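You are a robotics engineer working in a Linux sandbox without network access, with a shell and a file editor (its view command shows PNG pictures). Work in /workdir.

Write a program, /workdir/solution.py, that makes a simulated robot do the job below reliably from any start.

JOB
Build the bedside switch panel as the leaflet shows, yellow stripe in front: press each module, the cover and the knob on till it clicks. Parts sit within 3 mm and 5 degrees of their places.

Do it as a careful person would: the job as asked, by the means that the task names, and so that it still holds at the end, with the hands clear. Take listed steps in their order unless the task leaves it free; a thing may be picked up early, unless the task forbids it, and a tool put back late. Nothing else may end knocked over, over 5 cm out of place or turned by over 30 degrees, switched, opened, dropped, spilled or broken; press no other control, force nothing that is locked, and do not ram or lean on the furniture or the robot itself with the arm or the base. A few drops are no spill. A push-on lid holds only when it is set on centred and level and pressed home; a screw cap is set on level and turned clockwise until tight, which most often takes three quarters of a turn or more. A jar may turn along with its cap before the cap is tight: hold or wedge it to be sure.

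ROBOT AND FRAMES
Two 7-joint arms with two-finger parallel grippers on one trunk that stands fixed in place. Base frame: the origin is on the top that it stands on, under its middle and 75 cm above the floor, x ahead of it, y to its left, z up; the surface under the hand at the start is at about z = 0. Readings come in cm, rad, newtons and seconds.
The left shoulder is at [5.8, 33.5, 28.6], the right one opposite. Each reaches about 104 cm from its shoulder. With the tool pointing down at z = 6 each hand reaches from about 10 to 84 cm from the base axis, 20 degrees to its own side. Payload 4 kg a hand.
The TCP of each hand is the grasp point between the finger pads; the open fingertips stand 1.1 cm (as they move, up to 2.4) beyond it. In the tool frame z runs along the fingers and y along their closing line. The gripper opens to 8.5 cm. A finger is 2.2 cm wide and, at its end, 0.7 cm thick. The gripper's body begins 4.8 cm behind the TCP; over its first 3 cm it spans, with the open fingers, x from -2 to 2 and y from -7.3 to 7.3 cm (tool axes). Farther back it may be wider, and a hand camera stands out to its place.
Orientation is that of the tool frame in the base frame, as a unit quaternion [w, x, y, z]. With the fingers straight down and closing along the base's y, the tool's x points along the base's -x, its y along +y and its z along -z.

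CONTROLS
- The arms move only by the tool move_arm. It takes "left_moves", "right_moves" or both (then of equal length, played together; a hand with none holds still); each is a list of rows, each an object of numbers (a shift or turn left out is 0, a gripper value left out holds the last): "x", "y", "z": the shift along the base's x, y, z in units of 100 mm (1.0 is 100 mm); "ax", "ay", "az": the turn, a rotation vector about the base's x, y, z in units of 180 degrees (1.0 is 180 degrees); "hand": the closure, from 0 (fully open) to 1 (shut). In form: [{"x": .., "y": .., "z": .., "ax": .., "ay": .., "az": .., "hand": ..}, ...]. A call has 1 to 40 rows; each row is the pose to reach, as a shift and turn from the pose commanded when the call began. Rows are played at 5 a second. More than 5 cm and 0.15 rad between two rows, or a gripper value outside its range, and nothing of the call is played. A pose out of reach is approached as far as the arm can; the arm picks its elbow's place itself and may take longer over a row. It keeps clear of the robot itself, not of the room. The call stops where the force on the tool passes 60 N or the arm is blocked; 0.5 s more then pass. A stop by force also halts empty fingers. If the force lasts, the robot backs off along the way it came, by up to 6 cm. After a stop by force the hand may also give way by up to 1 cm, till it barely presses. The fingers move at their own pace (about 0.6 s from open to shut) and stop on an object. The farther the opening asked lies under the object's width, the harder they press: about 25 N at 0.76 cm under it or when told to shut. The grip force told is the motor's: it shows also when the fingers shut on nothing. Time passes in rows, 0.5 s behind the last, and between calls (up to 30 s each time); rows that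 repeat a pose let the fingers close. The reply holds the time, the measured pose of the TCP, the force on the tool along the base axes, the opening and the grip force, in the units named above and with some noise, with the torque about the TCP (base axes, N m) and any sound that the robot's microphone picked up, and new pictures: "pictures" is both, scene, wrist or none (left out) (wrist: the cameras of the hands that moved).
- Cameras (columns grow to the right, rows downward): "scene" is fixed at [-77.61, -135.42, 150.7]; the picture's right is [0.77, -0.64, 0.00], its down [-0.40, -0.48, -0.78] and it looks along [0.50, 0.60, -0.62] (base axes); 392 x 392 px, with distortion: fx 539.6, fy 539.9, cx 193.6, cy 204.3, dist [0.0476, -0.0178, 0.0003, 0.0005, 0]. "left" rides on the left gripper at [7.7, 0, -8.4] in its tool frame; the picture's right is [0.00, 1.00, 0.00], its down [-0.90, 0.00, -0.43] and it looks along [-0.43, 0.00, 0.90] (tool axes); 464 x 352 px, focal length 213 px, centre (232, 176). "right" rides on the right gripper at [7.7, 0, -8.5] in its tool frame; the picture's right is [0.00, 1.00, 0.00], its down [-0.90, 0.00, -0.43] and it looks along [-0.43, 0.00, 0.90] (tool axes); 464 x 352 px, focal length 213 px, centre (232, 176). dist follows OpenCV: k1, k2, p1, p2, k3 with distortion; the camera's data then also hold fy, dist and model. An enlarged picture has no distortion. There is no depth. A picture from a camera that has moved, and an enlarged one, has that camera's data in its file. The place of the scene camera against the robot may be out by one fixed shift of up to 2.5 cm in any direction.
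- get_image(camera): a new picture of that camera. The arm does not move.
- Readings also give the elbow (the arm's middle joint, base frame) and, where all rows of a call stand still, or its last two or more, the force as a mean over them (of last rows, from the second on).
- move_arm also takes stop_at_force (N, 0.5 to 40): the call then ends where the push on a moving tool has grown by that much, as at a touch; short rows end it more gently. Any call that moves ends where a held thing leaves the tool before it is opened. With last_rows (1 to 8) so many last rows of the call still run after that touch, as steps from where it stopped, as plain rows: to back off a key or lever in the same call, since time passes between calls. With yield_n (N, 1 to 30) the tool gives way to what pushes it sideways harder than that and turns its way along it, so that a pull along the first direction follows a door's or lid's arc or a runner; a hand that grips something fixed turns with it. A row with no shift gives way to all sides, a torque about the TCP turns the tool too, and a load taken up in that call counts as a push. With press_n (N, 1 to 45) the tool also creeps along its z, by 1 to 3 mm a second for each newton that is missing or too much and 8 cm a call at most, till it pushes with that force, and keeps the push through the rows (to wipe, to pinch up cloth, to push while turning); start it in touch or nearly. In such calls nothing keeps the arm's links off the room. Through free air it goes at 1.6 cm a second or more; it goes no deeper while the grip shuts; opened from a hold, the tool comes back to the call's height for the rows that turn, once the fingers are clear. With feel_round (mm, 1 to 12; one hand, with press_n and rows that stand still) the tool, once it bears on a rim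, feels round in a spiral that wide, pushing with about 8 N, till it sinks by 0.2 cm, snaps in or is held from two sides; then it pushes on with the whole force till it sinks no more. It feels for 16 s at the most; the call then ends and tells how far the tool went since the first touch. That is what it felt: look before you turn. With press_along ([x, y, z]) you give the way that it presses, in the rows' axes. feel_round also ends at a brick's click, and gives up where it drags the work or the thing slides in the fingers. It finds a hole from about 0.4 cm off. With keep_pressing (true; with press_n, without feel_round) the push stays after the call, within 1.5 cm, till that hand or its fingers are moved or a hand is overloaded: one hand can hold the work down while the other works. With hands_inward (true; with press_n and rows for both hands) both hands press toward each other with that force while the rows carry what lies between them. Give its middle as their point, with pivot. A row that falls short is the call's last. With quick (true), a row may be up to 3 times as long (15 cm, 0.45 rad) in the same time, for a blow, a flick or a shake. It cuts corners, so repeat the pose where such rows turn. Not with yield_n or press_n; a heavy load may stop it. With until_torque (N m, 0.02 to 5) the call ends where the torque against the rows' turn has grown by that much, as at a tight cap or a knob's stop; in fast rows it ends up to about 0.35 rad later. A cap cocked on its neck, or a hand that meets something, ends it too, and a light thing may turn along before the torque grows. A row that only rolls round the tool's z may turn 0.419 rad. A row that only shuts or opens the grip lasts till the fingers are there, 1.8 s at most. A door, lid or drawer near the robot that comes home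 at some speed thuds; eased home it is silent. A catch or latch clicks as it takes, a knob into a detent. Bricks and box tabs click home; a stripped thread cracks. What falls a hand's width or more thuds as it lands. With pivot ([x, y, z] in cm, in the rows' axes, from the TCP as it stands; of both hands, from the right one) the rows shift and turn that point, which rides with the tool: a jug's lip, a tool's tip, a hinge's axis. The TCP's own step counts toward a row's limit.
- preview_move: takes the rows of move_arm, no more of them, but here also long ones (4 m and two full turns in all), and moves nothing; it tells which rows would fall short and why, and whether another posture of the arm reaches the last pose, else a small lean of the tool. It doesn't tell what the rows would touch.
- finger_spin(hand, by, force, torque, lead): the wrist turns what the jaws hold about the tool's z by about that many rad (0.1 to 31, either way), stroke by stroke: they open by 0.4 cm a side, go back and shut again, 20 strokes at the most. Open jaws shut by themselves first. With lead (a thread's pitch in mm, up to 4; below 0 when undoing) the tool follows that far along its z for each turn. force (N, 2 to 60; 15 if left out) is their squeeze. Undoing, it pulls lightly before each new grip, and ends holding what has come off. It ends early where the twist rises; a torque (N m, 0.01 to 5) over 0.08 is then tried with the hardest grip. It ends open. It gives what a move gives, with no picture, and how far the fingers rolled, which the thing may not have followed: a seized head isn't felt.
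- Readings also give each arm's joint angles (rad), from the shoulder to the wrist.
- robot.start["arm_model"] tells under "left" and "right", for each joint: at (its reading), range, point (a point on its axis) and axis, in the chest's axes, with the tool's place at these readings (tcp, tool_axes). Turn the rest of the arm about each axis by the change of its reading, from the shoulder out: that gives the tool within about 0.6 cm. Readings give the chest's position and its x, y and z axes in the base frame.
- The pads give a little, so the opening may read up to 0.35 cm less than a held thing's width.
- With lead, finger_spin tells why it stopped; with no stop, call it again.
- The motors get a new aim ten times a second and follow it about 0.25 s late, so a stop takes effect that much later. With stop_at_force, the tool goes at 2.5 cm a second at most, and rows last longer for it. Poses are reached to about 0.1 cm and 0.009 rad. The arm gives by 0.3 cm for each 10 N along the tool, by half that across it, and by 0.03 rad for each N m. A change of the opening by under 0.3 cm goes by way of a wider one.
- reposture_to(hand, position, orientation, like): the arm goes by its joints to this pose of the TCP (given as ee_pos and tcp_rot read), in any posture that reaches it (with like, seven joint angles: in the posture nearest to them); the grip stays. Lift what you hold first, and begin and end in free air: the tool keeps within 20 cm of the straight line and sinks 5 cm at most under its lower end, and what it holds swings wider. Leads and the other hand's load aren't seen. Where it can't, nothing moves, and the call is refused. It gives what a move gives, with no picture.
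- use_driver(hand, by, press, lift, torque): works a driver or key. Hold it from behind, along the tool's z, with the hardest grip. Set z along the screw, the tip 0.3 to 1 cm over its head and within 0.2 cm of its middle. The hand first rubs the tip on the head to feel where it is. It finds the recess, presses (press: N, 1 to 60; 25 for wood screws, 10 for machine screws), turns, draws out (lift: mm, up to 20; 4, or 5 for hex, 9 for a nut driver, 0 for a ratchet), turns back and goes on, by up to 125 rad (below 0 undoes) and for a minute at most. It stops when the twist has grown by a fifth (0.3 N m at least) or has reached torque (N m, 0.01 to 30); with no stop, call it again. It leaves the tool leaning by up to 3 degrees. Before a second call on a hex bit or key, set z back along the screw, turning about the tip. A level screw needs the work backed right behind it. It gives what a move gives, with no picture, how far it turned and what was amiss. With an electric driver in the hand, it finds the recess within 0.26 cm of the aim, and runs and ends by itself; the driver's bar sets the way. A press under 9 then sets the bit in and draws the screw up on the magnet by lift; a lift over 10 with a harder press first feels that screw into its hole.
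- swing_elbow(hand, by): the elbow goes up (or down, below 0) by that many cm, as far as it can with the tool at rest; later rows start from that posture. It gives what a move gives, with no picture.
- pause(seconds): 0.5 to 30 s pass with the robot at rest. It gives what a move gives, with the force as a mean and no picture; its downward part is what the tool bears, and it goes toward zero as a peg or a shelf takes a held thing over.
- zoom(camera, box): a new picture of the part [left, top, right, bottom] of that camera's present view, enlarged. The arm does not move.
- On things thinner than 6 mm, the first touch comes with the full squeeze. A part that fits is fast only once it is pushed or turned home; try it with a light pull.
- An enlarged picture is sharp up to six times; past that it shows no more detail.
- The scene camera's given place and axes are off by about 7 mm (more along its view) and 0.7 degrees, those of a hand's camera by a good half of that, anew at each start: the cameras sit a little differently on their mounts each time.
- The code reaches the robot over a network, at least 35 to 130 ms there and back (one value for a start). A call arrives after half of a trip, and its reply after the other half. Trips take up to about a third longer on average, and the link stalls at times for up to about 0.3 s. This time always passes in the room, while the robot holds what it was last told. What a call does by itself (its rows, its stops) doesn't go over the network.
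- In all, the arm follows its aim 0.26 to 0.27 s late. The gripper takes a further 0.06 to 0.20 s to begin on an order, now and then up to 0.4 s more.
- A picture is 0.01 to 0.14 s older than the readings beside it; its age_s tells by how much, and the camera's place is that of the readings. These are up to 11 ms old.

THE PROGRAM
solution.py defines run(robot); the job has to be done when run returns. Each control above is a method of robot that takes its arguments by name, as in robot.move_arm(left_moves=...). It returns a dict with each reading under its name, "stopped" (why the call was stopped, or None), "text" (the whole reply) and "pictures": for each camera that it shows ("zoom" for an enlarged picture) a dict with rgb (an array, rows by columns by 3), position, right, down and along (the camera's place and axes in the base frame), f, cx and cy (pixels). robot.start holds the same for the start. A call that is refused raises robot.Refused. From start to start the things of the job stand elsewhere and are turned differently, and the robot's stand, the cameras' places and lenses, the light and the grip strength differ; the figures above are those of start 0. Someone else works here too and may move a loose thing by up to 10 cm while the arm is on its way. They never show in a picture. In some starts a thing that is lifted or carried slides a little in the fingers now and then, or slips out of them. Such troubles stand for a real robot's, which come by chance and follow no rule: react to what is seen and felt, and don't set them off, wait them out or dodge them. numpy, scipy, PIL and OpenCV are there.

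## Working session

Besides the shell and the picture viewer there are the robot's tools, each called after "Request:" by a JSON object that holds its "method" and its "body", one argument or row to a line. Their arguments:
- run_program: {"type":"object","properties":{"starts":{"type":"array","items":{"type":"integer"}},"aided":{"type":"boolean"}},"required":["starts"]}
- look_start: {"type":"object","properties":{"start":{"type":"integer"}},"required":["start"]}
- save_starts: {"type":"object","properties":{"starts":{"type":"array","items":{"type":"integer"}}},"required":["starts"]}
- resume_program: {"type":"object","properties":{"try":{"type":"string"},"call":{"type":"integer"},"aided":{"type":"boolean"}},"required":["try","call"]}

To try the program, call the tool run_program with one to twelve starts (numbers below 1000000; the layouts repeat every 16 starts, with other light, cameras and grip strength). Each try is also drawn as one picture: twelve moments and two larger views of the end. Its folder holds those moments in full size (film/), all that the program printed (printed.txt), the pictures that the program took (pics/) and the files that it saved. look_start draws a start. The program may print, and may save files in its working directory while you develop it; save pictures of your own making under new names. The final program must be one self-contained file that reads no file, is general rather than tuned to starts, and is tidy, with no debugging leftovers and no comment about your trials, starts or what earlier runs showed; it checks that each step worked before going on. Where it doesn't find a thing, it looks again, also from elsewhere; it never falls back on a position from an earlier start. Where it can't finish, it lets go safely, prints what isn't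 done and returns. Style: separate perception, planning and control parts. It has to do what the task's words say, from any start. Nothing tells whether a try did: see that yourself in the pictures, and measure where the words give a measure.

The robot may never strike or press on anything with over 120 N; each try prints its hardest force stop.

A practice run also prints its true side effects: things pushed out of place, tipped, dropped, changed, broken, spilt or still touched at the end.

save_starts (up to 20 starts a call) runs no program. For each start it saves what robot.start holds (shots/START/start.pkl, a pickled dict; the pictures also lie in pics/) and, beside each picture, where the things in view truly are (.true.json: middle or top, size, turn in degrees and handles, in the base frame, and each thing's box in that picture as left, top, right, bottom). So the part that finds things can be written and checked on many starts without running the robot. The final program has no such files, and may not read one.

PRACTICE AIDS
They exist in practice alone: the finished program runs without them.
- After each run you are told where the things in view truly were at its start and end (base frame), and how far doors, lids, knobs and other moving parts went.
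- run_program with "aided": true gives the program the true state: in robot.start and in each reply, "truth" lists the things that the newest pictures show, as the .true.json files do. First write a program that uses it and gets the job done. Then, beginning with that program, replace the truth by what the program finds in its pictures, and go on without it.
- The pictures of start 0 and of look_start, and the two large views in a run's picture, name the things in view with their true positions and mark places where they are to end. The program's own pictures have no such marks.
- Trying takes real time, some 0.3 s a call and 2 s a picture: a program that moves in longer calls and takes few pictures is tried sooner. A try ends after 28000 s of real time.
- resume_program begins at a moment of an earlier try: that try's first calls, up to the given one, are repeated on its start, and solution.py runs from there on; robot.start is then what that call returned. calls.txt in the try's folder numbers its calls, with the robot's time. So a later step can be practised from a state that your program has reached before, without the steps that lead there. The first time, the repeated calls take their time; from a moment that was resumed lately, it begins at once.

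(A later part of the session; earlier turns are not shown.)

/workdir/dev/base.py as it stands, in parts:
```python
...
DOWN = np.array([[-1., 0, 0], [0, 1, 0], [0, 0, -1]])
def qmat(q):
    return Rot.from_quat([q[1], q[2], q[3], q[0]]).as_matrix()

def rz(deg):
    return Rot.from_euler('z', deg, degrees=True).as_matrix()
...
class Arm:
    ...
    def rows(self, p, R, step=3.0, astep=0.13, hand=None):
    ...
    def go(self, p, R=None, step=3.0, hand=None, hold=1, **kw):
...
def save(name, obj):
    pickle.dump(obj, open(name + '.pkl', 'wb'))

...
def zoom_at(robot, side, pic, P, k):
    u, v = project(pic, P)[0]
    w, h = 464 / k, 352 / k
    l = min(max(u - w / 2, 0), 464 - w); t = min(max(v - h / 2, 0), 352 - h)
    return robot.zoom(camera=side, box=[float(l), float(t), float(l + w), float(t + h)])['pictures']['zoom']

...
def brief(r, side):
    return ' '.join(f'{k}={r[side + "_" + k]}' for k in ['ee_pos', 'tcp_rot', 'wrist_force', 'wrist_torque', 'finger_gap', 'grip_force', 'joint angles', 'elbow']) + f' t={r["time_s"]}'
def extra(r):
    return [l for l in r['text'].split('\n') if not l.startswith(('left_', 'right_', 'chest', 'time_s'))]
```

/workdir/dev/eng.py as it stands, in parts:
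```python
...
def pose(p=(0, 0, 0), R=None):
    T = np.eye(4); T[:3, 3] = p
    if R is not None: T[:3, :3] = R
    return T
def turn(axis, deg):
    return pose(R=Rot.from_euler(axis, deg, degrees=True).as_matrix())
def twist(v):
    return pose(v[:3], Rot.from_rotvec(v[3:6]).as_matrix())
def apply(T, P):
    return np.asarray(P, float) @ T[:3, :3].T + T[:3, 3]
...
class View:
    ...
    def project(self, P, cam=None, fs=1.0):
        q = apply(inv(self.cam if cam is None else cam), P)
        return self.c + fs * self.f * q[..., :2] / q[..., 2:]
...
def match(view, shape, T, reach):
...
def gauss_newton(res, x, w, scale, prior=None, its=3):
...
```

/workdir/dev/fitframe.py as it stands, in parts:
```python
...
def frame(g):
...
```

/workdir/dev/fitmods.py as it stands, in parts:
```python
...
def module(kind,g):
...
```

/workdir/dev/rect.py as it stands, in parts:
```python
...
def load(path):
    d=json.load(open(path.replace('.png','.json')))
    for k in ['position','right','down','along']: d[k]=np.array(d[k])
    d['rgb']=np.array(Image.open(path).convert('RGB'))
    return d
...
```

View /workdir/view/a.png

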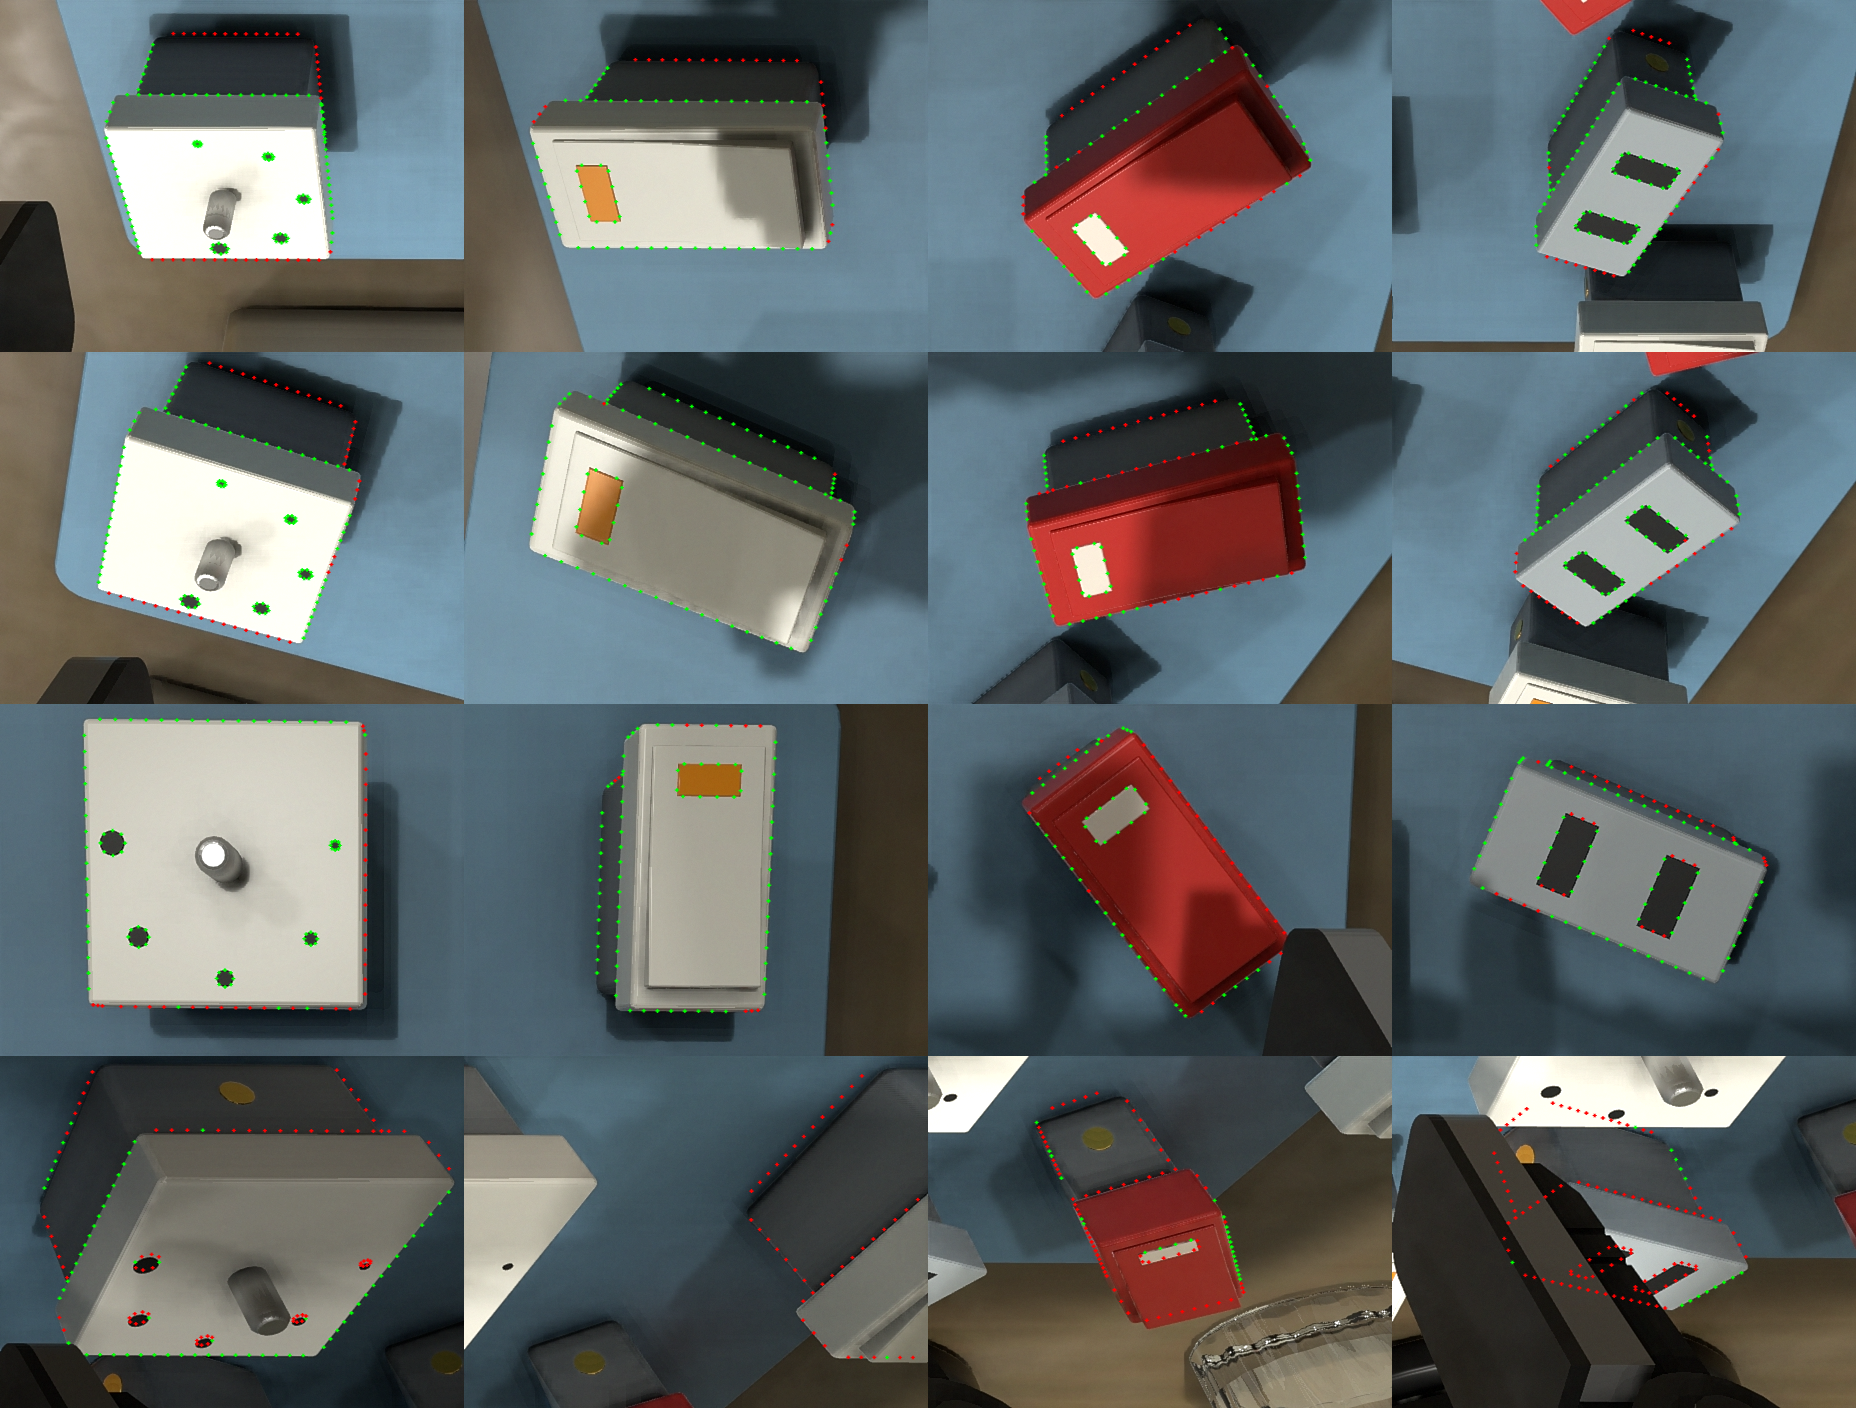

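```bash
cd /workdir; export OMP_NUM_THREADS=1; cat > dev/fitall.py <<'EOF'
import sys; sys.path.insert(0,'dev')
from eng import *
import pickle
from base import qmat
from rect import load
import fitframe as FF, fitmods as FM
M0=pickle.load(open('dev/mount0L.pkl','rb'))
out=pickle.load(open('runs/005_start0/out.pkl','rb'))
V=[(View(o[3],pose(o[4],qmat(o[5]))),4) for o in out if o[0]=='frame' and o[2]=='zoom']
V+=[(View(o[3],pose(o[4],qmat(o[5]))),k%4) for k,o in enumerate([o for o in out if o[0]=='mods' and o[2]=='zoom' and o[3]['f']>1000][:8])]
V+=[(View(load(f'runs/004_start0/pics/{n:03d}_zoom.png')),k) for n,k in [(14,0),(15,1),(16,2),(17,3),(27,0),(29,2),(20,4),(21,4),(22,4),(24,4),(25,4)]]
parts=[('fan',22,22,-90,.8),('light',22,32,-90,.8),('privacy',29.3,31,-52,.8),('charger',29.5,24.6,158,.8),('frame',24.64,-.185,-91.3,0)]
T0=[pose((x,y,z))@turn('z',a) for _,x,y,a,z in parts]
G=dict(FM.G); G.update(w=2.15,W=4.4,l=4.46,z0=2.3,bw=1.7,BW=3.95,bl=3.7)
G.update({'f_'+k:v for k,v in dict(gl=21.2,gw=5.8,zb=3.05,ol=3.9,sw=1.98,bw=4.22,p=2.25,pb=6.75,sl=12,sh=.8,sv=-4.05,L=24.35,W=9.35,zt=3.5).items()})
keys=list(G); g0=np.array([G[k] for k in keys])
def unpack(x):
    g=dict(zip(keys,g0+x[22:]))
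    return twist(x[15:21]),1+x[21],[T@twist([x[3*i],x[3*i+1],0,0,0,x[3*i+2]]) for i,T in enumerate(T0)],g
cache={}
def shapes(g):
    a=tuple(v for k,v in g.items() if k[:2]!='f_'); b=tuple(v for k,v in g.items() if k[:2]=='f_')
    if a not in cache: cache[a]=[FM.module(p[0],g) for p in parts[:4]]
    if b not in cache: cache[b]=[FF.frame({k[2:]:v for k,v in g.items() if k[:2]=='f_'})]
    return cache[a]+cache[b]
x=np.zeros(22+len(keys)); x[15:21]=[.11,.23,-.12,-.003,.001,-.003]
for it,reach in enumerate([8,6,4,3,3]):
    M,fs,Ts,g=unpack(x); sh=shapes(g)
    for v,k in V: v.mount=M
    ms=[(v,k,match(v,sh[k],Ts[k],reach)) for v,k in V]
    def res(x):
        M,fs,Ts,g=unpack(x); sh=shapes(g)
        return np.concatenate([((v.project(apply(Ts[k],sh[k].P[i]),v.given@M,fs)-m)*n).sum(1) for v,k,(i,m,n,w) in ms])
    prior=np.r_[np.zeros(21),1e12 if len(sys.argv)<2 else 0,np.full(len(keys),1e8 if it<1 else .01)]
    x,r,H=gauss_newton(res,x,np.concatenate([m[2][3] for m in ms]),max(.8,reach/4),prior,2)
print(x[15:22],np.median(abs(r)))
M,fs,Ts,g=unpack(x)
print({k:round(float(v),3) for k,v in g.items()})
for T in Ts: print(T[:3,3],np.degrees(np.arctan2(T[1,0],T[0,0])))
pickle.dump(M,open('dev/mount0Lb.pkl','wb'))
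EOF
time python3 dev/fitall.py; python3 dev/fitall.py f
```

```text
[ 0.074  0.179 -0.171 -0.005  0.002 -0.006 -0.   ] 0.20800663240297848
{'w': 2.136, 'W': 4.366, 'l': 4.45, 'z0': 2.31, 'z1': 3.38, 'bw': 1.694, 'BW': 3.965, 'bl': 3.723, 'fr': 1.801, 'd0': 0.072, 'dd': 0.031, 'fa': 50.034, 'wv': -1.352, 'ww': 1.009, 'wl': 0.505, 'wz': 3.494, 'cv': 0.901, 'cw': 1.291, 'cl': 0.6, 'f_gl': 21.158, 'f_gw': 5.772, 'f_zb': 3.123, 'f_ol': 3.892, 'f_sw': 1.973, 'f_bw': 4.217, 'f_p': 2.251, 'f_pb': 6.744, 'f_sl': 11.987, 'f_sh': 0.795, 'f_sv': -4.047, 'f_L': 24.311, 'f_W': 9.34, 'f_zt': 3.578}
[22.107 22.046  0.8  ] -89.98726159394319
[21.958 32.05   0.8  ] -89.95037764888674
[29.395 31.063  0.8  ] -51.7840754588956
[29.604 24.657  0.8  ] 157.77156802795227
[24.642 -0.186  0.   ] -91.1412708906481
[ 0.077  0.18  -0.162 -0.005  0.002 -0.006 -0.001] 0.21054387919472373
{'w': 2.136, 'W': 4.364, 'l': 4.447, 'z0': 2.31, 'z1': 3.381, 'bw': 1.695, 'BW': 3.959, 'bl': 3.723, 'fr': 1.802, 'd0': 0.072, 'dd': 0.03, 'fa': 50.0, 'wv': -1.351, 'ww': 1.009, 'wl': 0.505, 'wz': 3.495, 'cv': 0.901, 'cw': 1.292, 'cl': 0.6, 'f_gl': 21.161, 'f_gw': 5.773, 'f_zb': 3.123, 'f_ol': 3.892, 'f_sw': 1.973, 'f_bw': 4.217, 'f_p': 2.251, 'f_pb': 6.745, 'f_sl': 11.989, 'f_sh': 0.795, 'f_sv': -4.048, 'f_L': 24.314, 'f_W': 9.341, 'f_zt': 3.578}
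[22.105 22.046  0.8  ] -89.99411941691996
[21.961 32.051  0.8  ] -89.95783533867285
[29.395 31.064  0.8  ] -51.76209626813589
[29.604 24.657  0.8  ] 157.76550262407483
[24.642 -0.186  0.   ] -91.14701886724744
real	0m32.312s
user	0m9.754s
sys	0m19.322s
```

```bash
cd /workdir; cat dev/base.py > solution.py; cat >> solution.py <<'EOF'

def hand_for(gap): return float(np.clip(1 - gap / 8.5, 0, 1))
def things(r, names=('module', 'frame', 'cover plate', 'knob')):
    return [(t['name'], t['centre'], t['yaw'], t['tilt']) for t in r.get('truth', []) if any(t['name'].endswith(n) for n in names)]
def run(robot):
    L, Rr = Arm(robot, 'left'), Arm(robot, 'right')
    out = []
    def say(tag, r): print(tag, ' '.join(f'{k}={r["left_" + k]}' for k in ['ee_pos', 'wrist_force', 'wrist_torque', 'finger_gap', 'grip_force']), r['time_s'], r['stopped'], [e for e in extra(r) if 'allow a turn' not in e], [k for k in r if not k.startswith(('left', 'right', 'chest', 'time', 'text', 'stopped', 'pictures', 'truth'))])
    Rr.go([30, -30, 32], DOWN)
    L.go([30, 19, 30], DOWN)
    R90 = rz(90) @ DOWN
    r = L.go([31.05, 19.05, 12], R90, hand=hand_for(5.8), hold=3); print(brief(r, 'left'))
    r = L.go([31.05, 19.05, 5.45], hold=3); say('down', r)
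    r = L.go(L.p, hand=1.0, hold=4); say('grip', r)
    r = L.go([31.05, 19.05, 10], hold=3, pictures='wrist'); say('lift', r); print(things(r))
    pic = r['pictures']['left']; out.append(('hand', zoom_at(robot, 'left', pic, L.p - [0, 0, 2.6], 3.5), r['left_ee_pos'], r['left_tcp_rot'], r['left_finger_gap']))
    Fp = np.array([24.64, -0.186, 0]); FR = rz(-91.15)
    slot = Fp + FR @ [-3.375, 0, 0]
    Rs = rz(90 - 1.15) @ DOWN
    for off in [(0, 0.3), (0, 0.2), (0.25, 0), (0, 0)]:
        s = slot + [off[0], off[1], 0]
        r = L.go([s[0], s[1], 8.8], Rs, hold=3, pictures='wrist'); say(f'hover {off} {np.round(s,2)}', r); print(things(r))
        pic = r['pictures']['left']; out.append(('hover', zoom_at(robot, 'left', pic, L.p - [0, 0, 3.5], 2.5), r['left_ee_pos'], r['left_tcp_rot'], r['left_finger_gap']))
        r = L.go([s[0], s[1], 6.6], step=0.2, stop_at_force=4, pictures='wrist'); say('in', r); print(things(r))
    for k in range(10):
        r = L.go(L.p - [0, 0, 0.15], hold=2); say('press', r)
        if r['left_wrist_force'][2] > 30: break
    r = L.go(L.p + [0, 0, 0.5], hold=2, pictures='wrist'); say('ease', r); print(things(r))
    for k in range(4):
        r = L.go(L.p + [0, 0, 0.15], hold=2); say('pull', r)
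    r = L.go(L.p - [0, 0, 0.6], hold=2, pictures='wrist'); say('back', r); print(things(r))
    r = L.go(L.p, hand=hand_for(5.8), hold=4); say('open', r)
    r = L.go(L.p + [0, 0, 6], pictures='wrist', hold=2); say('up', r); print(things(r))
    # frame: pinch the middle rib pair
    c = Fp + FR @ [2.25, 0, 0]
    Rf = rz(-1.15) @ DOWN
    r = L.go([c[0], c[1], 10], Rf, hand=hand_for(1.5), hold=3); say('over frame', r)
    r = L.go([c[0], c[1], 4.4], step=0.4, stop_at_force=4, pictures='wrist'); say('in frame', r)
    r = L.go(L.p, hand=1.0, hold=4); say('grip', r)
    r = L.go(L.p + [0, 0, 1.5], hold=3, pictures='wrist'); say('lift', r); print(things(r))
    r = L.go([24, 0, L.p[2]], rz(90) @ Rf, hold=3, pictures='wrist'); say('turn', r); print(things(r))
    r = L.go(L.p - [0, 0, 1.5], hold=3, pictures='wrist'); say('set', r); print(things(r))
    r = L.go(L.p, hand=hand_for(1.5), hold=4); say('open', r)
    r = L.go(L.p + [0, 0, 10], hold=3, pictures='wrist'); say('up', r); print(things(r))
    save('out', out)
EOF
```

```text
(no output)
```

Request:
{"method": "run_program", "body": {
  "starts": [0],
  "aided": true
}}

```text
start 0: the program ran to its end; ended at 70 s after 45 calls; force stops 0; side effects: none; picture: runs/006_start0/film.png
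truly, at the start (base frame, cm): switch frame middle [24.6, -0.2, 1.8], turned -91.0 degrees; fan module middle [22.0, 22.0, 3.0], turned -90.0 degrees; light module middle [31.0, 19.0, 2.6], turned -90.0 degrees; light module middle [22.0, 32.0, 2.6], turned -90.0 degrees; privacy module middle [29.3, 31.0, 2.6], turned -52.0 degrees; charger module middle [29.5, 24.6, 2.5], turned 158.0 degrees; three pin module middle [22.0, -22.0, 2.5], turned -90.0 degrees; fan knob middle [22.0, -32.0, 1.6], turned -90.0 degrees; cover plate middle [31.0, -27.0, 2.1], turned -90.0 degrees; kettle switch middle [47.8, 18.4, 19.7], turned to 0.0 degrees (shut 0.0, open 14.0); kettle lid middle [48.4, 28.6, 19.2], turned to -0.0 degrees (shut 0.0, open 80.0); kettle middle [48.2, 25.8, 10.8], turned -93.0 degrees; switch panel leaflet middle [51.2, -27.7, 13.3], turned -90.0 degrees; kettle base middle [48.3, 28.5, 1.2], turned -93.0 degrees; kettle cord middle [59.2, 15.6, 0.4]; kettle plug middle [67.9, 41.0, 7.0], turned -90.0 degrees
truly, at the end (base frame, cm): switch frame middle [22.0, 0.0, 1.8], turned -1.0 degrees; fan module middle [22.0, 22.0, 3.0], turned -90.0 degrees; light module middle [18.6, 0.1, 4.4], turned -1.0 degrees; light module middle [22.0, 32.0, 2.6], turned -90.0 degrees; privacy module middle [29.3, 31.0, 2.6], turned -52.0 degrees; charger module middle [29.5, 24.6, 2.5], turned 158.0 degrees; three pin module middle [22.0, -22.0, 2.5], turned -90.0 degrees; fan knob middle [22.0, -32.0, 1.6], turned -90.0 degrees; cover plate middle [31.0, -27.0, 2.1], turned -90.0 degrees; module board middle [26.5, 25.5, 0.4], turned -90.0 degrees; cover board middle [26.5, -27.0, 0.8], turned -90.0 degrees; switch panel leaflet middle [51.2, -27.7, 13.3],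 turned -90.0 degrees; mug middle [26.0, -44.5, 4.3], turned -125.0 degrees; middle desk drawer middle [12.0, -15.2, -12.2], slid to 0.0 (shut 0.0, open 35.0); kettle middle [48.2, 25.8, 10.8], turned -93.0 degrees; mug middle [30.0, -58.5, 4.3], turned -140.0 degrees
truly, parts that move: kettle switch turns from 0 (shut) to 14 (open) degrees: 0 at the start, 0 to 0 on the way, 0 at the end; kettle lid turns from 0 (shut) to 80 (open) degrees: -0 at the start, -0 to -0 on the way, -0 at the end; middle desk drawer slides from 0 (shut) to 350 (open) mm: 0 at the start, 0 to 0 on the way, 0 at the end
, 1.6, 0.0] wrist_torque=[0.04, 0.15, -0.11] finger_gap=0.28 grip_force=20.5 59.2 None [] []
lift ee_pos=[24.7, -2.42, 5.47] wrist_force=[0.9, 0.7, -12.7] wrist_torque=[-0.13, 0.0, 0.03] finger_gap=0.31 grip_force=20.9 60.6 None [] []
[('switch frame', [24.5, -0.3, 2.5], -91.0, 4), ('fan module', [22.0, 22.0, 3.0], -90.0, 0), ('light module', [24.6, 3.3, 5.0], -91.0, 4), ('light module', [22.0, 32.0, 2.6], -90.0, 0), ('privacy module', [29.3, 31.0, 2.6], -52.0, 0), ('charger module', [29.5, 24.6, 2.5], 158.0, 0), ('three pin module', [22.0, -22.0, 2.5], -90.0, 0), ('fan knob', [22.0, -32.0, 1.6], -90.0, 0), ('cover plate', [31.0, -27.0, 2.1], -90.0, 0)]
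turn ee_pos=[24.08, 0.05, 6.05] wrist_force=[0.3, -0.4, -13.5] wrist_torque=[-0.03, -0.06, -0.01] finger_gap=0.31 grip_force=21.1 64.4 None [] []
[('switch frame', [21.9, 0.0, 2.4], -1.0, 3), ('fan module', [22.0, 22.0, 3.0], -90.0, 0), ('light module', [18.4, -0.1, 4.9], -1.0, 6), ('light module', [22.0, 32.0, 2.6], -90.0, 0), ('privacy module', [29.3, 31.0, 2.6], -52.0, 0), ('charger module', [29.5, 24.6, 2.5], 158.0, 0), ('three pin module', [22.0, -22.0, 2.5], -90.0, 0), ('fan knob', [22.0, -32.0, 1.6], -90.0, 0), ('cover plate', [31.0, -27.0, 2.1], -90.0, 0)]
set ee_pos=[24.2, 0.09, 5.29] wrist_force=[-0.9, 5.0, 6.5] wrist_torque=[-0.12, 0.02, 0.02] finger_gap=0.3 grip_force=20.9 65.7 None [] []
[('switch frame', [22.0, 0.0, 1.8], -1.0, 0), ('fan module', [22.0, 22.0, 3.0], -90.0, 0), ('light module', [18.6, 0.1, 4.4], -1.0, 0), ('light module', [22.0, 32.0, 2.6], -90.0, 0), ('privacy module', [29.3, 31.0, 2.6], -52.0, 0), ('charger module', [29.5, 24.6, 2.5], 158.0, 0), ('three pin module', [22.0, -22.0, 2.5], -90.0, 0), ('fan knob', [22.0, -32.0, 1.6], -90.0, 0), ('cover plate', [31.0, -27.0, 2.1], -90.0, 0)]
open ee_pos=[24.2, 0.12, 5.28] wrist_force=[0.2, -0.1, -0.7] wrist_torque=[0.0, -0.02, 0.0] finger_gap=1.45 grip_force=0.0 67.9 None [] []
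up ee_pos=[24.19, 0.11, 14.48] wrist_force=[-0.5, 0.6, 0.1] wrist_torque=[-0.03, 0.03, -0.02] finger_gap=1.45 grip_force=0.0 69.9 None [] []
[('switch frame', [22.0, 0.0, 1.8], -1.0, 0), ('fan module', [22.0, 22.0, 3.0], -90.0, 0), ('light module', [18.6, 0.1, 4.4], -1.0, 0), ('light module', [22.0, 32.0, 2.6], -90.0, 0), ('privacy module', [29.3, 31.0, 2.6], -52.0, 0), ('charger module', [29.5, 24.6, 2.5], 158.0, 0), ('three pin module', [22.0, -22.0, 2.5], -90.0, 0), ('fan knob', [22.0, -32.0, 1.6], -90.0, 0), ('cover plate', [31.0, -27.0, 2.1], -90.0, 0)]
```

```bash
cd /workdir; d=$(ls -d runs/* | tail -1); echo $d; sed -e "s/('fan module[^)]*), //; s/('privacy[^)]*), //; s/('charger[^)]*), //; s/, ('three[^)]*)//; s/, ('fan knob[^)]*)//; s/, ('cover plate[^)]*)//; s/('light module', .22.0, 32.0[^)]*)//" $d/printed.txt | cut -c1-400; ls $d/pics/*.png | wc -l
```

```text
runs/006_start0
ee_pos=[31.12, 19.01, 11.91] tcp_rot=[0.0, 0.707, -0.707, -0.002] wrist_force=[-0.1, -0.3, 1.0] wrist_torque=[-0.02, 0.02, 0.02] finger_gap=5.86 grip_force=0.1 joint angles=[-0.077, 0.374, -0.731, 2.26, 0.419, 0.646, 0.611] elbow=[20.76, 34.98, 67.93] t=8.3
down ee_pos=[31.11, 19.03, 5.43] wrist_force=[-0.2, -0.1, -0.6] wrist_torque=[0.02, 0.0, -0.01] finger_gap=5.86 grip_force=0.0 10.1 None [] []
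grip ee_pos=[31.06, 19.05, 5.44] wrist_force=[0.7, 1.1, -0.6] wrist_torque=[0.01, -0.03, -0.01] finger_gap=4.46 grip_force=25.2 11.9 None [] []
lift ee_pos=[31.08, 19.05, 10.07] wrist_force=[0.6, 0.1, 0.5] wrist_torque=[0.0, 0.04, 0.0] finger_gap=4.46 grip_force=24.3 13.4 None [] []
[('switch frame', [24.6, -0.2, 1.8], -91.0, 0), ('light module', [31.1, 19.0, 7.2], -90.0, 0), ]
hover (0, 0.3) [24.71  3.49  0.  ] ee_pos=[24.79, 3.5, 8.84] wrist_force=[0.1, -0.6, -1.3] wrist_torque=[0.03, 0.0, 0.01] finger_gap=4.46 grip_force=24.6 15.9 None [] []
[('switch frame', [24.6, -0.2, 1.8], -91.0, 0), ('light module', [24.8, 3.5, 6.0], -91.0, 0), ]
STOP stopped in row 6 (left hand): the force on the tool changed by as much as was asked; the commanded pose now lies on the row's line, as far along as the tool got
in ee_pos=[24.72, 3.48, 8.14] wrist_force=[-0.4, 0.5, -0.3] wrist_torque=[0.01, 0.03, 0.0] finger_gap=4.46 grip_force=24.5 17.6 stopped in row 6 (left hand): the force on the tool changed by as much as was asked; the commanded pose now lies on the row's line, as far along as the tool got ["stopped in row 6 (left hand): the force on the tool changed by as much as was asked; the commanded pose now l
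[('switch frame', [24.6, -0.2, 1.8], -91.0, 0), ('light module', [24.7, 3.5, 5.3], -91.0, 0), ]
hover (0, 0.2) [24.71  3.39  0.  ] ee_pos=[24.64, 3.4, 8.78] wrist_force=[-0.1, -0.5, -0.4] wrist_torque=[0.03, 0.02, 0.0] finger_gap=4.46 grip_force=24.7 19.0 None [] []
[('switch frame', [24.6, -0.2, 1.8], -91.0, 0), ('light module', [24.6, 3.4, 5.9], -91.0, 0), ]
STOP stopped in row 7 (left hand): the force on the tool changed by as much as was asked; the commanded pose now lies on the row's line, as far along as the tool got
in ee_pos=[24.7, 3.28, 7.98] wrist_force=[-1.2, -1.1, 0.9] wrist_torque=[-0.09, 0.05, 0.0] finger_gap=4.46 grip_force=24.9 21.0 stopped in row 7 (left hand): the force on the tool changed by as much as was asked; the commanded pose now lies on the row's line, as far along as the tool got ["stopped in row 7 (left hand): the force on the tool changed by as much as was asked; the commanded pose now l
[('switch frame', [24.6, -0.2, 1.8], -91.0, 0), ('light module', [24.7, 3.2, 5.1], -91.0, 1), ]
hover (0.25, 0) [24.96  3.19  0.  ] ee_pos=[24.88, 3.33, 8.79] wrist_force=[0.4, 0.4, -0.5] wrist_torque=[-0.03, -0.03, -0.03] finger_gap=4.46 grip_force=25.0 22.4 None [] []
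[('switch frame', [24.6, -0.2, 1.8], -91.0, 0), ('light module', [24.9, 3.3, 5.9], -91.0, 0), ]
STOP stopped in row 5 (left hand): the force on the tool changed by as much as was asked; the commanded pose now lies on the row's line, as far along as the tool got
in ee_pos=[24.9, 3.28, 8.15] wrist_force=[-0.7, -0.2, 0.0] wrist_torque=[0.0, -0.03, -0.02] finger_gap=4.46 grip_force=24.8 24.1 stopped in row 5 (left hand): the force on the tool changed by as much as was asked; the commanded pose now lies on the row's line, as far along as the tool got ["stopped in row 5 (left hand): the force on the tool changed by as much as was asked; the commanded pose now 
[('switch frame', [24.6, -0.2, 1.8], -91.0, 0), ('light module', [24.9, 3.2, 5.3], -91.0, 0), ]
hover (0, 0) [24.71  3.19  0.  ] ee_pos=[24.79, 3.23, 8.78] wrist_force=[0.7, 0.5, -0.2] wrist_torque=[0.01, -0.01, 0.0] finger_gap=4.46 grip_force=25.2 25.4 None [] []
[('switch frame', [24.6, -0.2, 1.8], -91.0, 0), ('light module', [24.8, 3.2, 6.0], -91.0, 0), ]
STOP stopped in row 7 (left hand): the force on the tool changed by as much as was asked; the commanded pose now lies on the row's line, as far along as the tool got
in ee_pos=[24.65, 3.22, 7.92] wrist_force=[-1.3, -0.6, -0.7] wrist_torque=[-0.05, 0.05, 0.04] finger_gap=4.46 grip_force=25.1 27.4 stopped in row 7 (left hand): the force on the tool changed by as much as was asked; the commanded pose now lies on the row's line, as far along as the tool got ["stopped in row 7 (left hand): the force on the tool changed by as much as was asked; the commanded pose no
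[('switch frame', [24.6, -0.2, 1.8], -91.0, 0), ('light module', [24.7, 3.2, 5.1], -91.0, 0), ]
press ee_pos=[24.67, 3.21, 7.92] wrist_force=[-3.0, -1.7, 0.6] wrist_torque=[-0.02, 0.11, 0.04] finger_gap=4.46 grip_force=24.7 28.6 None [] []
press ee_pos=[24.68, 3.22, 7.83] wrist_force=[-3.1, -1.5, 0.5] wrist_torque=[-0.05, 0.09, 0.02] finger_gap=4.46 grip_force=25.3 29.8 None [] []
press ee_pos=[24.67, 3.24, 7.65] wrist_force=[-2.6, -1.2, 0.3] wrist_torque=[-0.03, 0.15, 0.04] finger_gap=4.46 grip_force=24.4 31.0 None [] []
press ee_pos=[24.68, 3.18, 7.48] wrist_force=[-3.2, -1.5, 1.8] wrist_torque=[-0.03, 0.1, 0.04] finger_gap=4.46 grip_force=24.6 32.1 None [] []
press ee_pos=[24.67, 3.18, 7.44] wrist_force=[-2.9, -1.9, 3.7] wrist_torque=[-0.04, 0.1, -0.01] finger_gap=4.46 grip_force=24.6 33.3 None [] []
press ee_pos=[24.69, 3.22, 7.36] wrist_force=[-3.7, -3.4, 3.4] wrist_torque=[-0.09, 0.14, 0.0] finger_gap=4.46 grip_force=25.0 34.5 None [] []
press ee_pos=[24.68, 3.19, 7.25] wrist_force=[-1.9, -0.8, 5.2] wrist_torque=[-0.01, 0.09, -0.01] finger_gap=4.46 grip_force=24.6 35.6 None [] []
press ee_pos=[24.67, 3.19, 6.99] wrist_force=[-2.0, -0.5, 3.5] wrist_torque=[-0.06, 0.08, -0.03] finger_gap=4.46 grip_force=24.7 36.8 None [] []
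press ee_pos=[24.68, 3.19, 6.79] wrist_force=[-2.4, -0.3, 3.3] wrist_torque=[-0.01, 0.07, 0.01] finger_gap=4.46 grip_force=24.9 38.0 None [] []
press ee_pos=[24.68, 3.19, 6.75] wrist_force=[-2.1, 0.1, 4.5] wrist_torque=[-0.04, 0.04, 0.04] finger_gap=4.46 grip_force=24.1 39.1 None [] []
ease ee_pos=[24.69, 3.19, 6.89] wrist_force=[-1.5, -3.0, -3.2] wrist_torque=[-0.07, 0.03, 0.02] finger_gap=4.46 grip_force=24.6 40.3 None [] []
[('switch frame', [24.6, -0.2, 1.8], -91.0, 0), ('light module', [24.7, 3.2, 4.0], -91.0, 1), ]
pull ee_pos=[24.68, 3.22, 7.03] wrist_force=[-1.5, -3.6, -3.4] wrist_torque=[-0.12, 0.05, -0.03] finger_gap=4.46 grip_force=24.9 41.5 None [] []
pull ee_pos=[24.69, 3.2, 7.17] wrist_force=[-1.7, -3.4, -3.6] wrist_torque=[-0.17, 0.03, -0.02] finger_gap=4.46 grip_force=24.1 42.6 None [] []
pull ee_pos=[24.66, 3.21, 7.24] wrist_force=[-0.6, -2.7, -3.4] wrist_torque=[-0.12, 0.08, -0.01] finger_gap=4.46 grip_force=24.3 43.8 None [] []
pull ee_pos=[24.7, 3.18, 7.55] wrist_force=[-2.7, 0.3, -1.0] wrist_torque=[0.0, 0.11, 0.02] finger_gap=4.46 grip_force=24.9 45.0 None [] []
back ee_pos=[24.69, 3.19, 7.28] wrist_force=[-2.2, -0.6, 6.7] wrist_torque=[0.01, 0.1, 0.03] finger_gap=4.46 grip_force=24.5 46.1 None [] []
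[('switch frame', [24.6, -0.2, 1.8], -91.0, 0), ('light module', [24.7, 3.1, 4.4], -91.0, 0), ]
open ee_pos=[24.68, 3.19, 7.25] wrist_force=[0.7, -0.1, -0.4] wrist_torque=[0.01, 0.03, 0.01] finger_gap=5.8 grip_force=0.0 48.3 None [] []
up ee_pos=[24.81, 3.3, 13.03] wrist_force=[-0.2, 0.1, 0.2] wrist_torque=[0.01, 0.02, 0.04] finger_gap=5.8 grip_force=0.1 49.7 None [] []
[('switch frame', [24.6, -0.2, 1.8], -91.0, 0), ('light module', [24.7, 3.1, 4.4], -91.0, 0), ]
over frame ee_pos=[24.65, -2.43, 10.06] wrist_force=[0.6, -0.1, 0.4] wrist_torque=[0.01, -0.01, -0.02] finger_gap=1.52 grip_force=0.0 53.5 None [] []
in frame ee_pos=[24.69, -2.5, 4.48] wrist_force=[-0.2, 0.1, -0.8] wrist_torque=[-0.01, 0.01, 0.02] finger_gap=1.46 grip_force=0.1 57.0 None [] []
grip ee_pos=[24.7, -2.5, 4.47] wrist_force=[0.9, 1.6, 0.0] wrist_torque=[0.04, 0.15, -0.11] finger_gap=0.28 grip_force=20.5 59.2 None [] []
lift ee_pos=[24.7, -2.42, 5.47] wrist_force=[0.9, 0.7, -12.7] wrist_torque=[-0.13, 0.0, 0.03] finger_gap=0.31 grip_force=20.9 60.6 None [] []
[('switch frame', [24.5, -0.3, 2.5], -91.0, 4), ('light module', [24.6, 3.3, 5.0], -91.0, 4), ]
turn ee_pos=[24.08, 0.05, 6.05] wrist_force=[0.3, -0.4, -13.5] wrist_torque=[-0.03, -0.06, -0.01] finger_gap=0.31 grip_force=21.1 64.4 None [] []
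[('switch frame', [21.9, 0.0, 2.4], -1.0, 3), ('light module', [18.4, -0.1, 4.9], -1.0, 6), ]
set ee_pos=[24.2, 0.09, 5.29] wrist_force=[-0.9, 5.0, 6.5] wrist_torque=[-0.12, 0.02, 0.02] finger_gap=0.3 grip_force=20.9 65.7 None [] []
[('switch frame', [22.0, 0.0, 1.8], -1.0, 0), ('light module', [18.6, 0.1, 4.4], -1.0, 0), ]
open ee_pos=[24.2, 0.12, 5.28] wrist_force=[0.2, -0.1, -0.7] wrist_torque=[0.0, -0.02, 0.0] finger_gap=1.45 grip_force=0.0 67.9 None [] []
up ee_pos=[24.19, 0.11, 14.48] wrist_force=[-0.5, 0.6, 0.1] wrist_torque=[-0.03, 0.03, -0.02] finger_gap=1.45 grip_force=0.0 69.9 None [] []
[('switch frame', [22.0, 0.0, 1.8], -1.0, 0), ('light module', [18.6, 0.1, 4.4], -1.0, 0), ]
25
```

```bash
cd /workdir; cat >> dev/base.py <<'EOF'
def hand_for(gap): return float(np.clip(1 - gap / 8.5, 0, 1))
def things(r, names=('module', 'frame', 'cover plate', 'knob')):
    return [(t['name'], t['centre'], t['yaw'], t['tilt']) for t in r.get('truth', []) if any(t['name'].endswith(n) for n in names)]
def say(tag, r, s='left'): print(tag, ' '.join(f'{k}={r[s + "_" + k]}' for k in ['ee_pos', 'tcp_rot', 'wrist_force', 'wrist_torque', 'finger_gap', 'grip_force']), r['time_s'], [e for e in extra(r) if 'allow a turn' not in e], [(k, r[k]) for k in r if not k.startswith(('left', 'right', 'chest', 'time', 'text', 'stopped', 'pictures', 'truth'))])
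def quat(R):
    q = Rot.from_matrix(R).as_quat(); return [float(q[3]), float(q[0]), float(q[1]), float(q[2])]
EOF
cat dev/base.py > solution.py; cat >> solution.py <<'EOF'

def run(robot):
    L, Rr = Arm(robot, 'left'), Arm(robot, 'right')
    out = []
    Rr.go([30, -30, 32], DOWN)
    L.go([30, 19, 30], DOWN)
    R90 = rz(90) @ DOWN
    r = robot.reposture_to(hand='left', position=[31.05, 19.05, 14], orientation=quat(R90), like=[0.5, 0.3, 0, 2.25, 0, 0.6, 1.0]); print(r['text'])
    L.p, L.R = np.array([31.05, 19.05, 14]), R90
    r = robot.preview_move(left_moves=L.rows([31.05, 19.05, 5.45], R90)); print({k: v for k, v in r.items() if k != 'truth'})
    r = robot.preview_move(left_moves=L.rows([17, 32, 5.45], R90)); print({k: v for k, v in r.items() if k != 'truth'})
    r = robot.preview_move(left_moves=L.rows([14, 0, 5.45], R90)); print({k: v for k, v in r.items() if k != 'truth'})
    r = L.go([31.05, 19.05, 12], R90, hand=hand_for(5.8), hold=3); print(brief(r, 'left'))
    r = L.go([31.05, 19.05, 5.45], hold=3); say('down', r)
    r = L.go(L.p, hand=1.0, hold=0); say('grip', r)
    r = L.go([31.05, 19.05, 10], hold=3); say('lift', r)
    Fp = np.array([24.64, -0.186, 0]); FR = rz(-91.15)
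    s = Fp + FR @ [-3.375, 0, 0]
    Rs = rz(90 - 1.15) @ DOWN
    goal = np.array([s[0], s[1], 8.6]); print(goal)
    r = L.go(goal, Rs, hold=1); say('hover', r)
    r = robot.pause(seconds=1); say('pause', r)
    for k in range(5):
        r = L.go(L.p + goal - r['left_ee_pos'], hold=1); say(f'fix cmd {np.round(L.p - goal, 2)}', r)
    for d in [0.03, 0.03, 0.03, 0.03, 0.03, 0.03, -0.03, -0.03, -0.03, -0.03, -0.03, -0.03]:
        r = L.go(L.p + [d, 0, 0], hold=1); say(f'step cmd {np.round(L.p - goal, 2)}', r)
    r = L.go(L.p - [0, 0, 1.6], step=0.2, stop_at_force=12); say('in', r)
    for k in range(16):
        r = L.go(L.p - [0, 0, 0.15], hold=2); say(f'press {L.p[2]:.2f}', r)
        if r['left_wrist_force'][2] > 32: break
    r = L.go(np.r_[L.p[:2], r['left_ee_pos'][2]], hold=2, pictures='wrist'); say('ease', r); print(things(r))
    for k in range(4):
        r = L.go(L.p + [0, 0, 0.12], hold=2); say('pull', r)
    r = L.go(L.p - [0, 0, 0.4], hold=2, pictures='wrist'); say('back', r); print(things(r))
    r = L.go(L.p, hand=hand_for(5.8), hold=0); say('open', r)
    r = L.go(L.p + [0, 0, 6], pictures='wrist', hold=2); say('up', r); print(things(r))
    r = robot.swing_elbow(hand='left', by=10); print(r['text'])
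EOF
```

```text
(no output)
```

Request:
{"method": "run_program", "body": {
  "starts": [0],
  "aided": true
}}

```text
start 0: the program ran to its end; ended at 67 s after 55 calls; force stops 0; side effects: none; picture: runs/007_start0/film.png
truly, at the start (base frame, cm): switch frame middle [24.6, -0.2, 1.8], turned -91.0 degrees; fan module middle [22.0, 22.0, 3.0], turned -90.0 degrees; light module middle [31.0, 19.0, 2.6], turned -90.0 degrees; light module middle [22.0, 32.0, 2.6], turned -90.0 degrees; privacy module middle [29.3, 31.0, 2.6], turned -52.0 degrees; charger module middle [29.5, 24.6, 2.5], turned 158.0 degrees; three pin module middle [22.0, -22.0, 2.5], turned -90.0 degrees; fan knob middle [22.0, -32.0, 1.6], turned -90.0 degrees; cover plate middle [31.0, -27.0, 2.1], turned -90.0 degrees; kettle switch middle [47.8, 18.4, 19.7], turned to 0.0 degrees (shut 0.0, open 14.0); kettle lid middle [48.4, 28.6, 19.2], turned to -0.0 degrees (shut 0.0, open 80.0); kettle middle [48.2, 25.8, 10.8], turned -93.0 degrees; switch panel leaflet middle [51.2, -27.7, 13.3], turned -90.0 degrees; kettle base middle [48.3, 28.5, 1.2], turned -93.0 degrees; kettle cord middle [59.2, 15.6, 0.4]; kettle plug middle [67.9, 41.0, 7.0], turned -90.0 degrees
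truly, at the end (base frame, cm): switch frame middle [24.5, -0.2, 1.8], turned -91.0 degrees; fan module middle [22.0, 22.0, 3.0], turned -90.0 degrees; light module middle [24.6, 3.2, 3.1], turned -91.0 degrees; light module middle [22.0, 32.0, 2.6], turned -90.0 degrees; privacy module middle [29.3, 31.0, 2.6], turned -52.0 degrees; charger module middle [29.5, 24.6, 2.5], turned 158.0 degrees; three pin module middle [22.0, -22.0, 2.5], turned -90.0 degrees; fan knob middle [22.0, -32.0, 1.6], turned -90.0 degrees; cover plate middle [31.0, -27.0, 2.1], turned -90.0 degrees; module board middle [26.5, 25.5, 0.4], turned -90.0 degrees; switch panel leaflet middle [51.2, -27.7, 13.3], turned -90.0 degrees; mug middle [26.0, -44.5, 4.3], turned -125.0 degrees; cover board middle [26.5, -27.0, 0.8], turned -90.0 degrees; middle desk drawer middle [12.0, -15.2, -12.2], slid to 0.0 (shut 0.0, open 35.0); kettle middle [48.2, 25.8, 10.8], turned -93.0 degrees; kettle base middle [48.3, 28.5, 1.2], turned -93.0 degrees
truly, parts that move: kettle switch turns from 0 (shut) to 14 (open) degrees: 0 at the start, 0 to 0 on the way, 0 at the end; kettle lid turns from 0 (shut) to 80 (open) degrees: -0 at the start, -0 to -0 on the way, -0 at the end; middle desk drawer slides from 0 (shut) to 350 (open) mm: 0 at the start, 0 to 0 on the way, 0 at the end
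.4 [] []
pull ee_pos=[24.65, 3.15, 5.72] tcp_rot=[-0.001, -0.7, 0.714, 0.0] wrist_force=[1.4, -3.1, -6.6] wrist_torque=[-0.11, -0.06, 0.03] finger_gap=4.49 grip_force=24.5 61.6 [] []
pull ee_pos=[24.62, 3.17, 5.73] tcp_rot=[-0.001, -0.7, 0.714, 0.0] wrist_force=[0.2, -3.2, -8.6] wrist_torque=[-0.1, -0.05, -0.01] finger_gap=4.49 grip_force=24.5 62.8 [] []
back ee_pos=[24.62, 3.17, 5.73] tcp_rot=[-0.001, -0.7, 0.714, 0.0] wrist_force=[0.2, -0.5, 0.1] wrist_torque=[-0.04, -0.01, 0.02] finger_gap=4.49 grip_force=24.8 63.9 [] []
[('switch frame', [24.5, -0.2, 1.8], -91.0, 0), ('fan module', [22.0, 22.0, 3.0], -90.0, 0), ('light module', [24.6, 3.2, 3.1], -91.0, 0), ('light module', [22.0, 32.0, 2.6], -90.0, 0), ('privacy module', [29.3, 31.0, 2.6], -52.0, 0), ('charger module', [29.5, 24.6, 2.5], 158.0, 0), ('three pin module', [22.0, -22.0, 2.5], -90.0, 0), ('fan knob', [22.0, -32.0, 1.6], -90.0, 0), ('cover plate', [31.0, -27.0, 2.1], -90.0, 0)]
open ee_pos=[24.6, 3.18, 5.73] tcp_rot=[-0.001, -0.7, 0.714, 0.0] wrist_force=[-0.5, -0.1, -0.9] wrist_torque=[-0.01, 0.0, 0.04] finger_gap=5.81 grip_force=0.1 64.9 [] []
up ee_pos=[24.57, 3.25, 11.64] tcp_rot=[-0.001, -0.7, 0.714, 0.0] wrist_force=[-0.1, -0.1, -0.7] wrist_torque=[-0.04, -0.02, -0.01] finger_gap=5.81 grip_force=0.1 66.5 [] []
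[('switch frame', [24.5, -0.2, 1.8], -91.0, 0), ('fan module', [22.0, 22.0, 3.0], -90.0, 0), ('light module', [24.6, 3.2, 3.1], -91.0, 0), ('light module', [22.0, 32.0, 2.6], -90.0, 0), ('privacy module', [29.3, 31.0, 2.6], -52.0, 0), ('charger module', [29.5, 24.6, 2.5], 158.0, 0), ('three pin module', [22.0, -22.0, 2.5], -90.0, 0), ('fan knob', [22.0, -32.0, 1.6], -90.0, 0), ('cover plate', [31.0, -27.0, 2.1], -90.0, 0)]
time_s: 67.3
left_ee_pos: [24.57, 3.26, 11.62]
left_tcp_rot: [-0.001, -0.7, 0.714, 0.0]
left_wrist_force: [0.0, 0.3, 0.2]
left_wrist_torque: [-0.01, 0.02, 0.0]
left_finger_gap: 5.81
left_grip_force: 0.1
left_joint angles: [0.953, 0.391, -0.072, 2.098, 0.042, 0.654, 0.539]
left_elbow: [15.7, 20.33, 67.52]
left hand out of reach, approached as far as the arm can: row 1
right_ee_pos: [30.02, -29.93, 31.89]
right_tcp_rot: [0.0, 0.0, 1.0, 0.0]
right_wrist_force: [-0.1, -0.1, -0.2]
right_wrist_torque: [0.02, 0.02, 0.02]
right_finger_gap: 8.5
right_grip_force: 0.0
right_joint angles: [-0.065, -0.15, -0.155, 1.955, -0.024, 1.335, 3.06]
right_elbow: [-0.37, -33.08, 70.13]
chest position: [0.01, 0.0, 28.57]
chest axes: [[1.0, 0.0, 0.0], [0.0, 1.0, 0.0], [0.0, 0.0, 1.0]]
```

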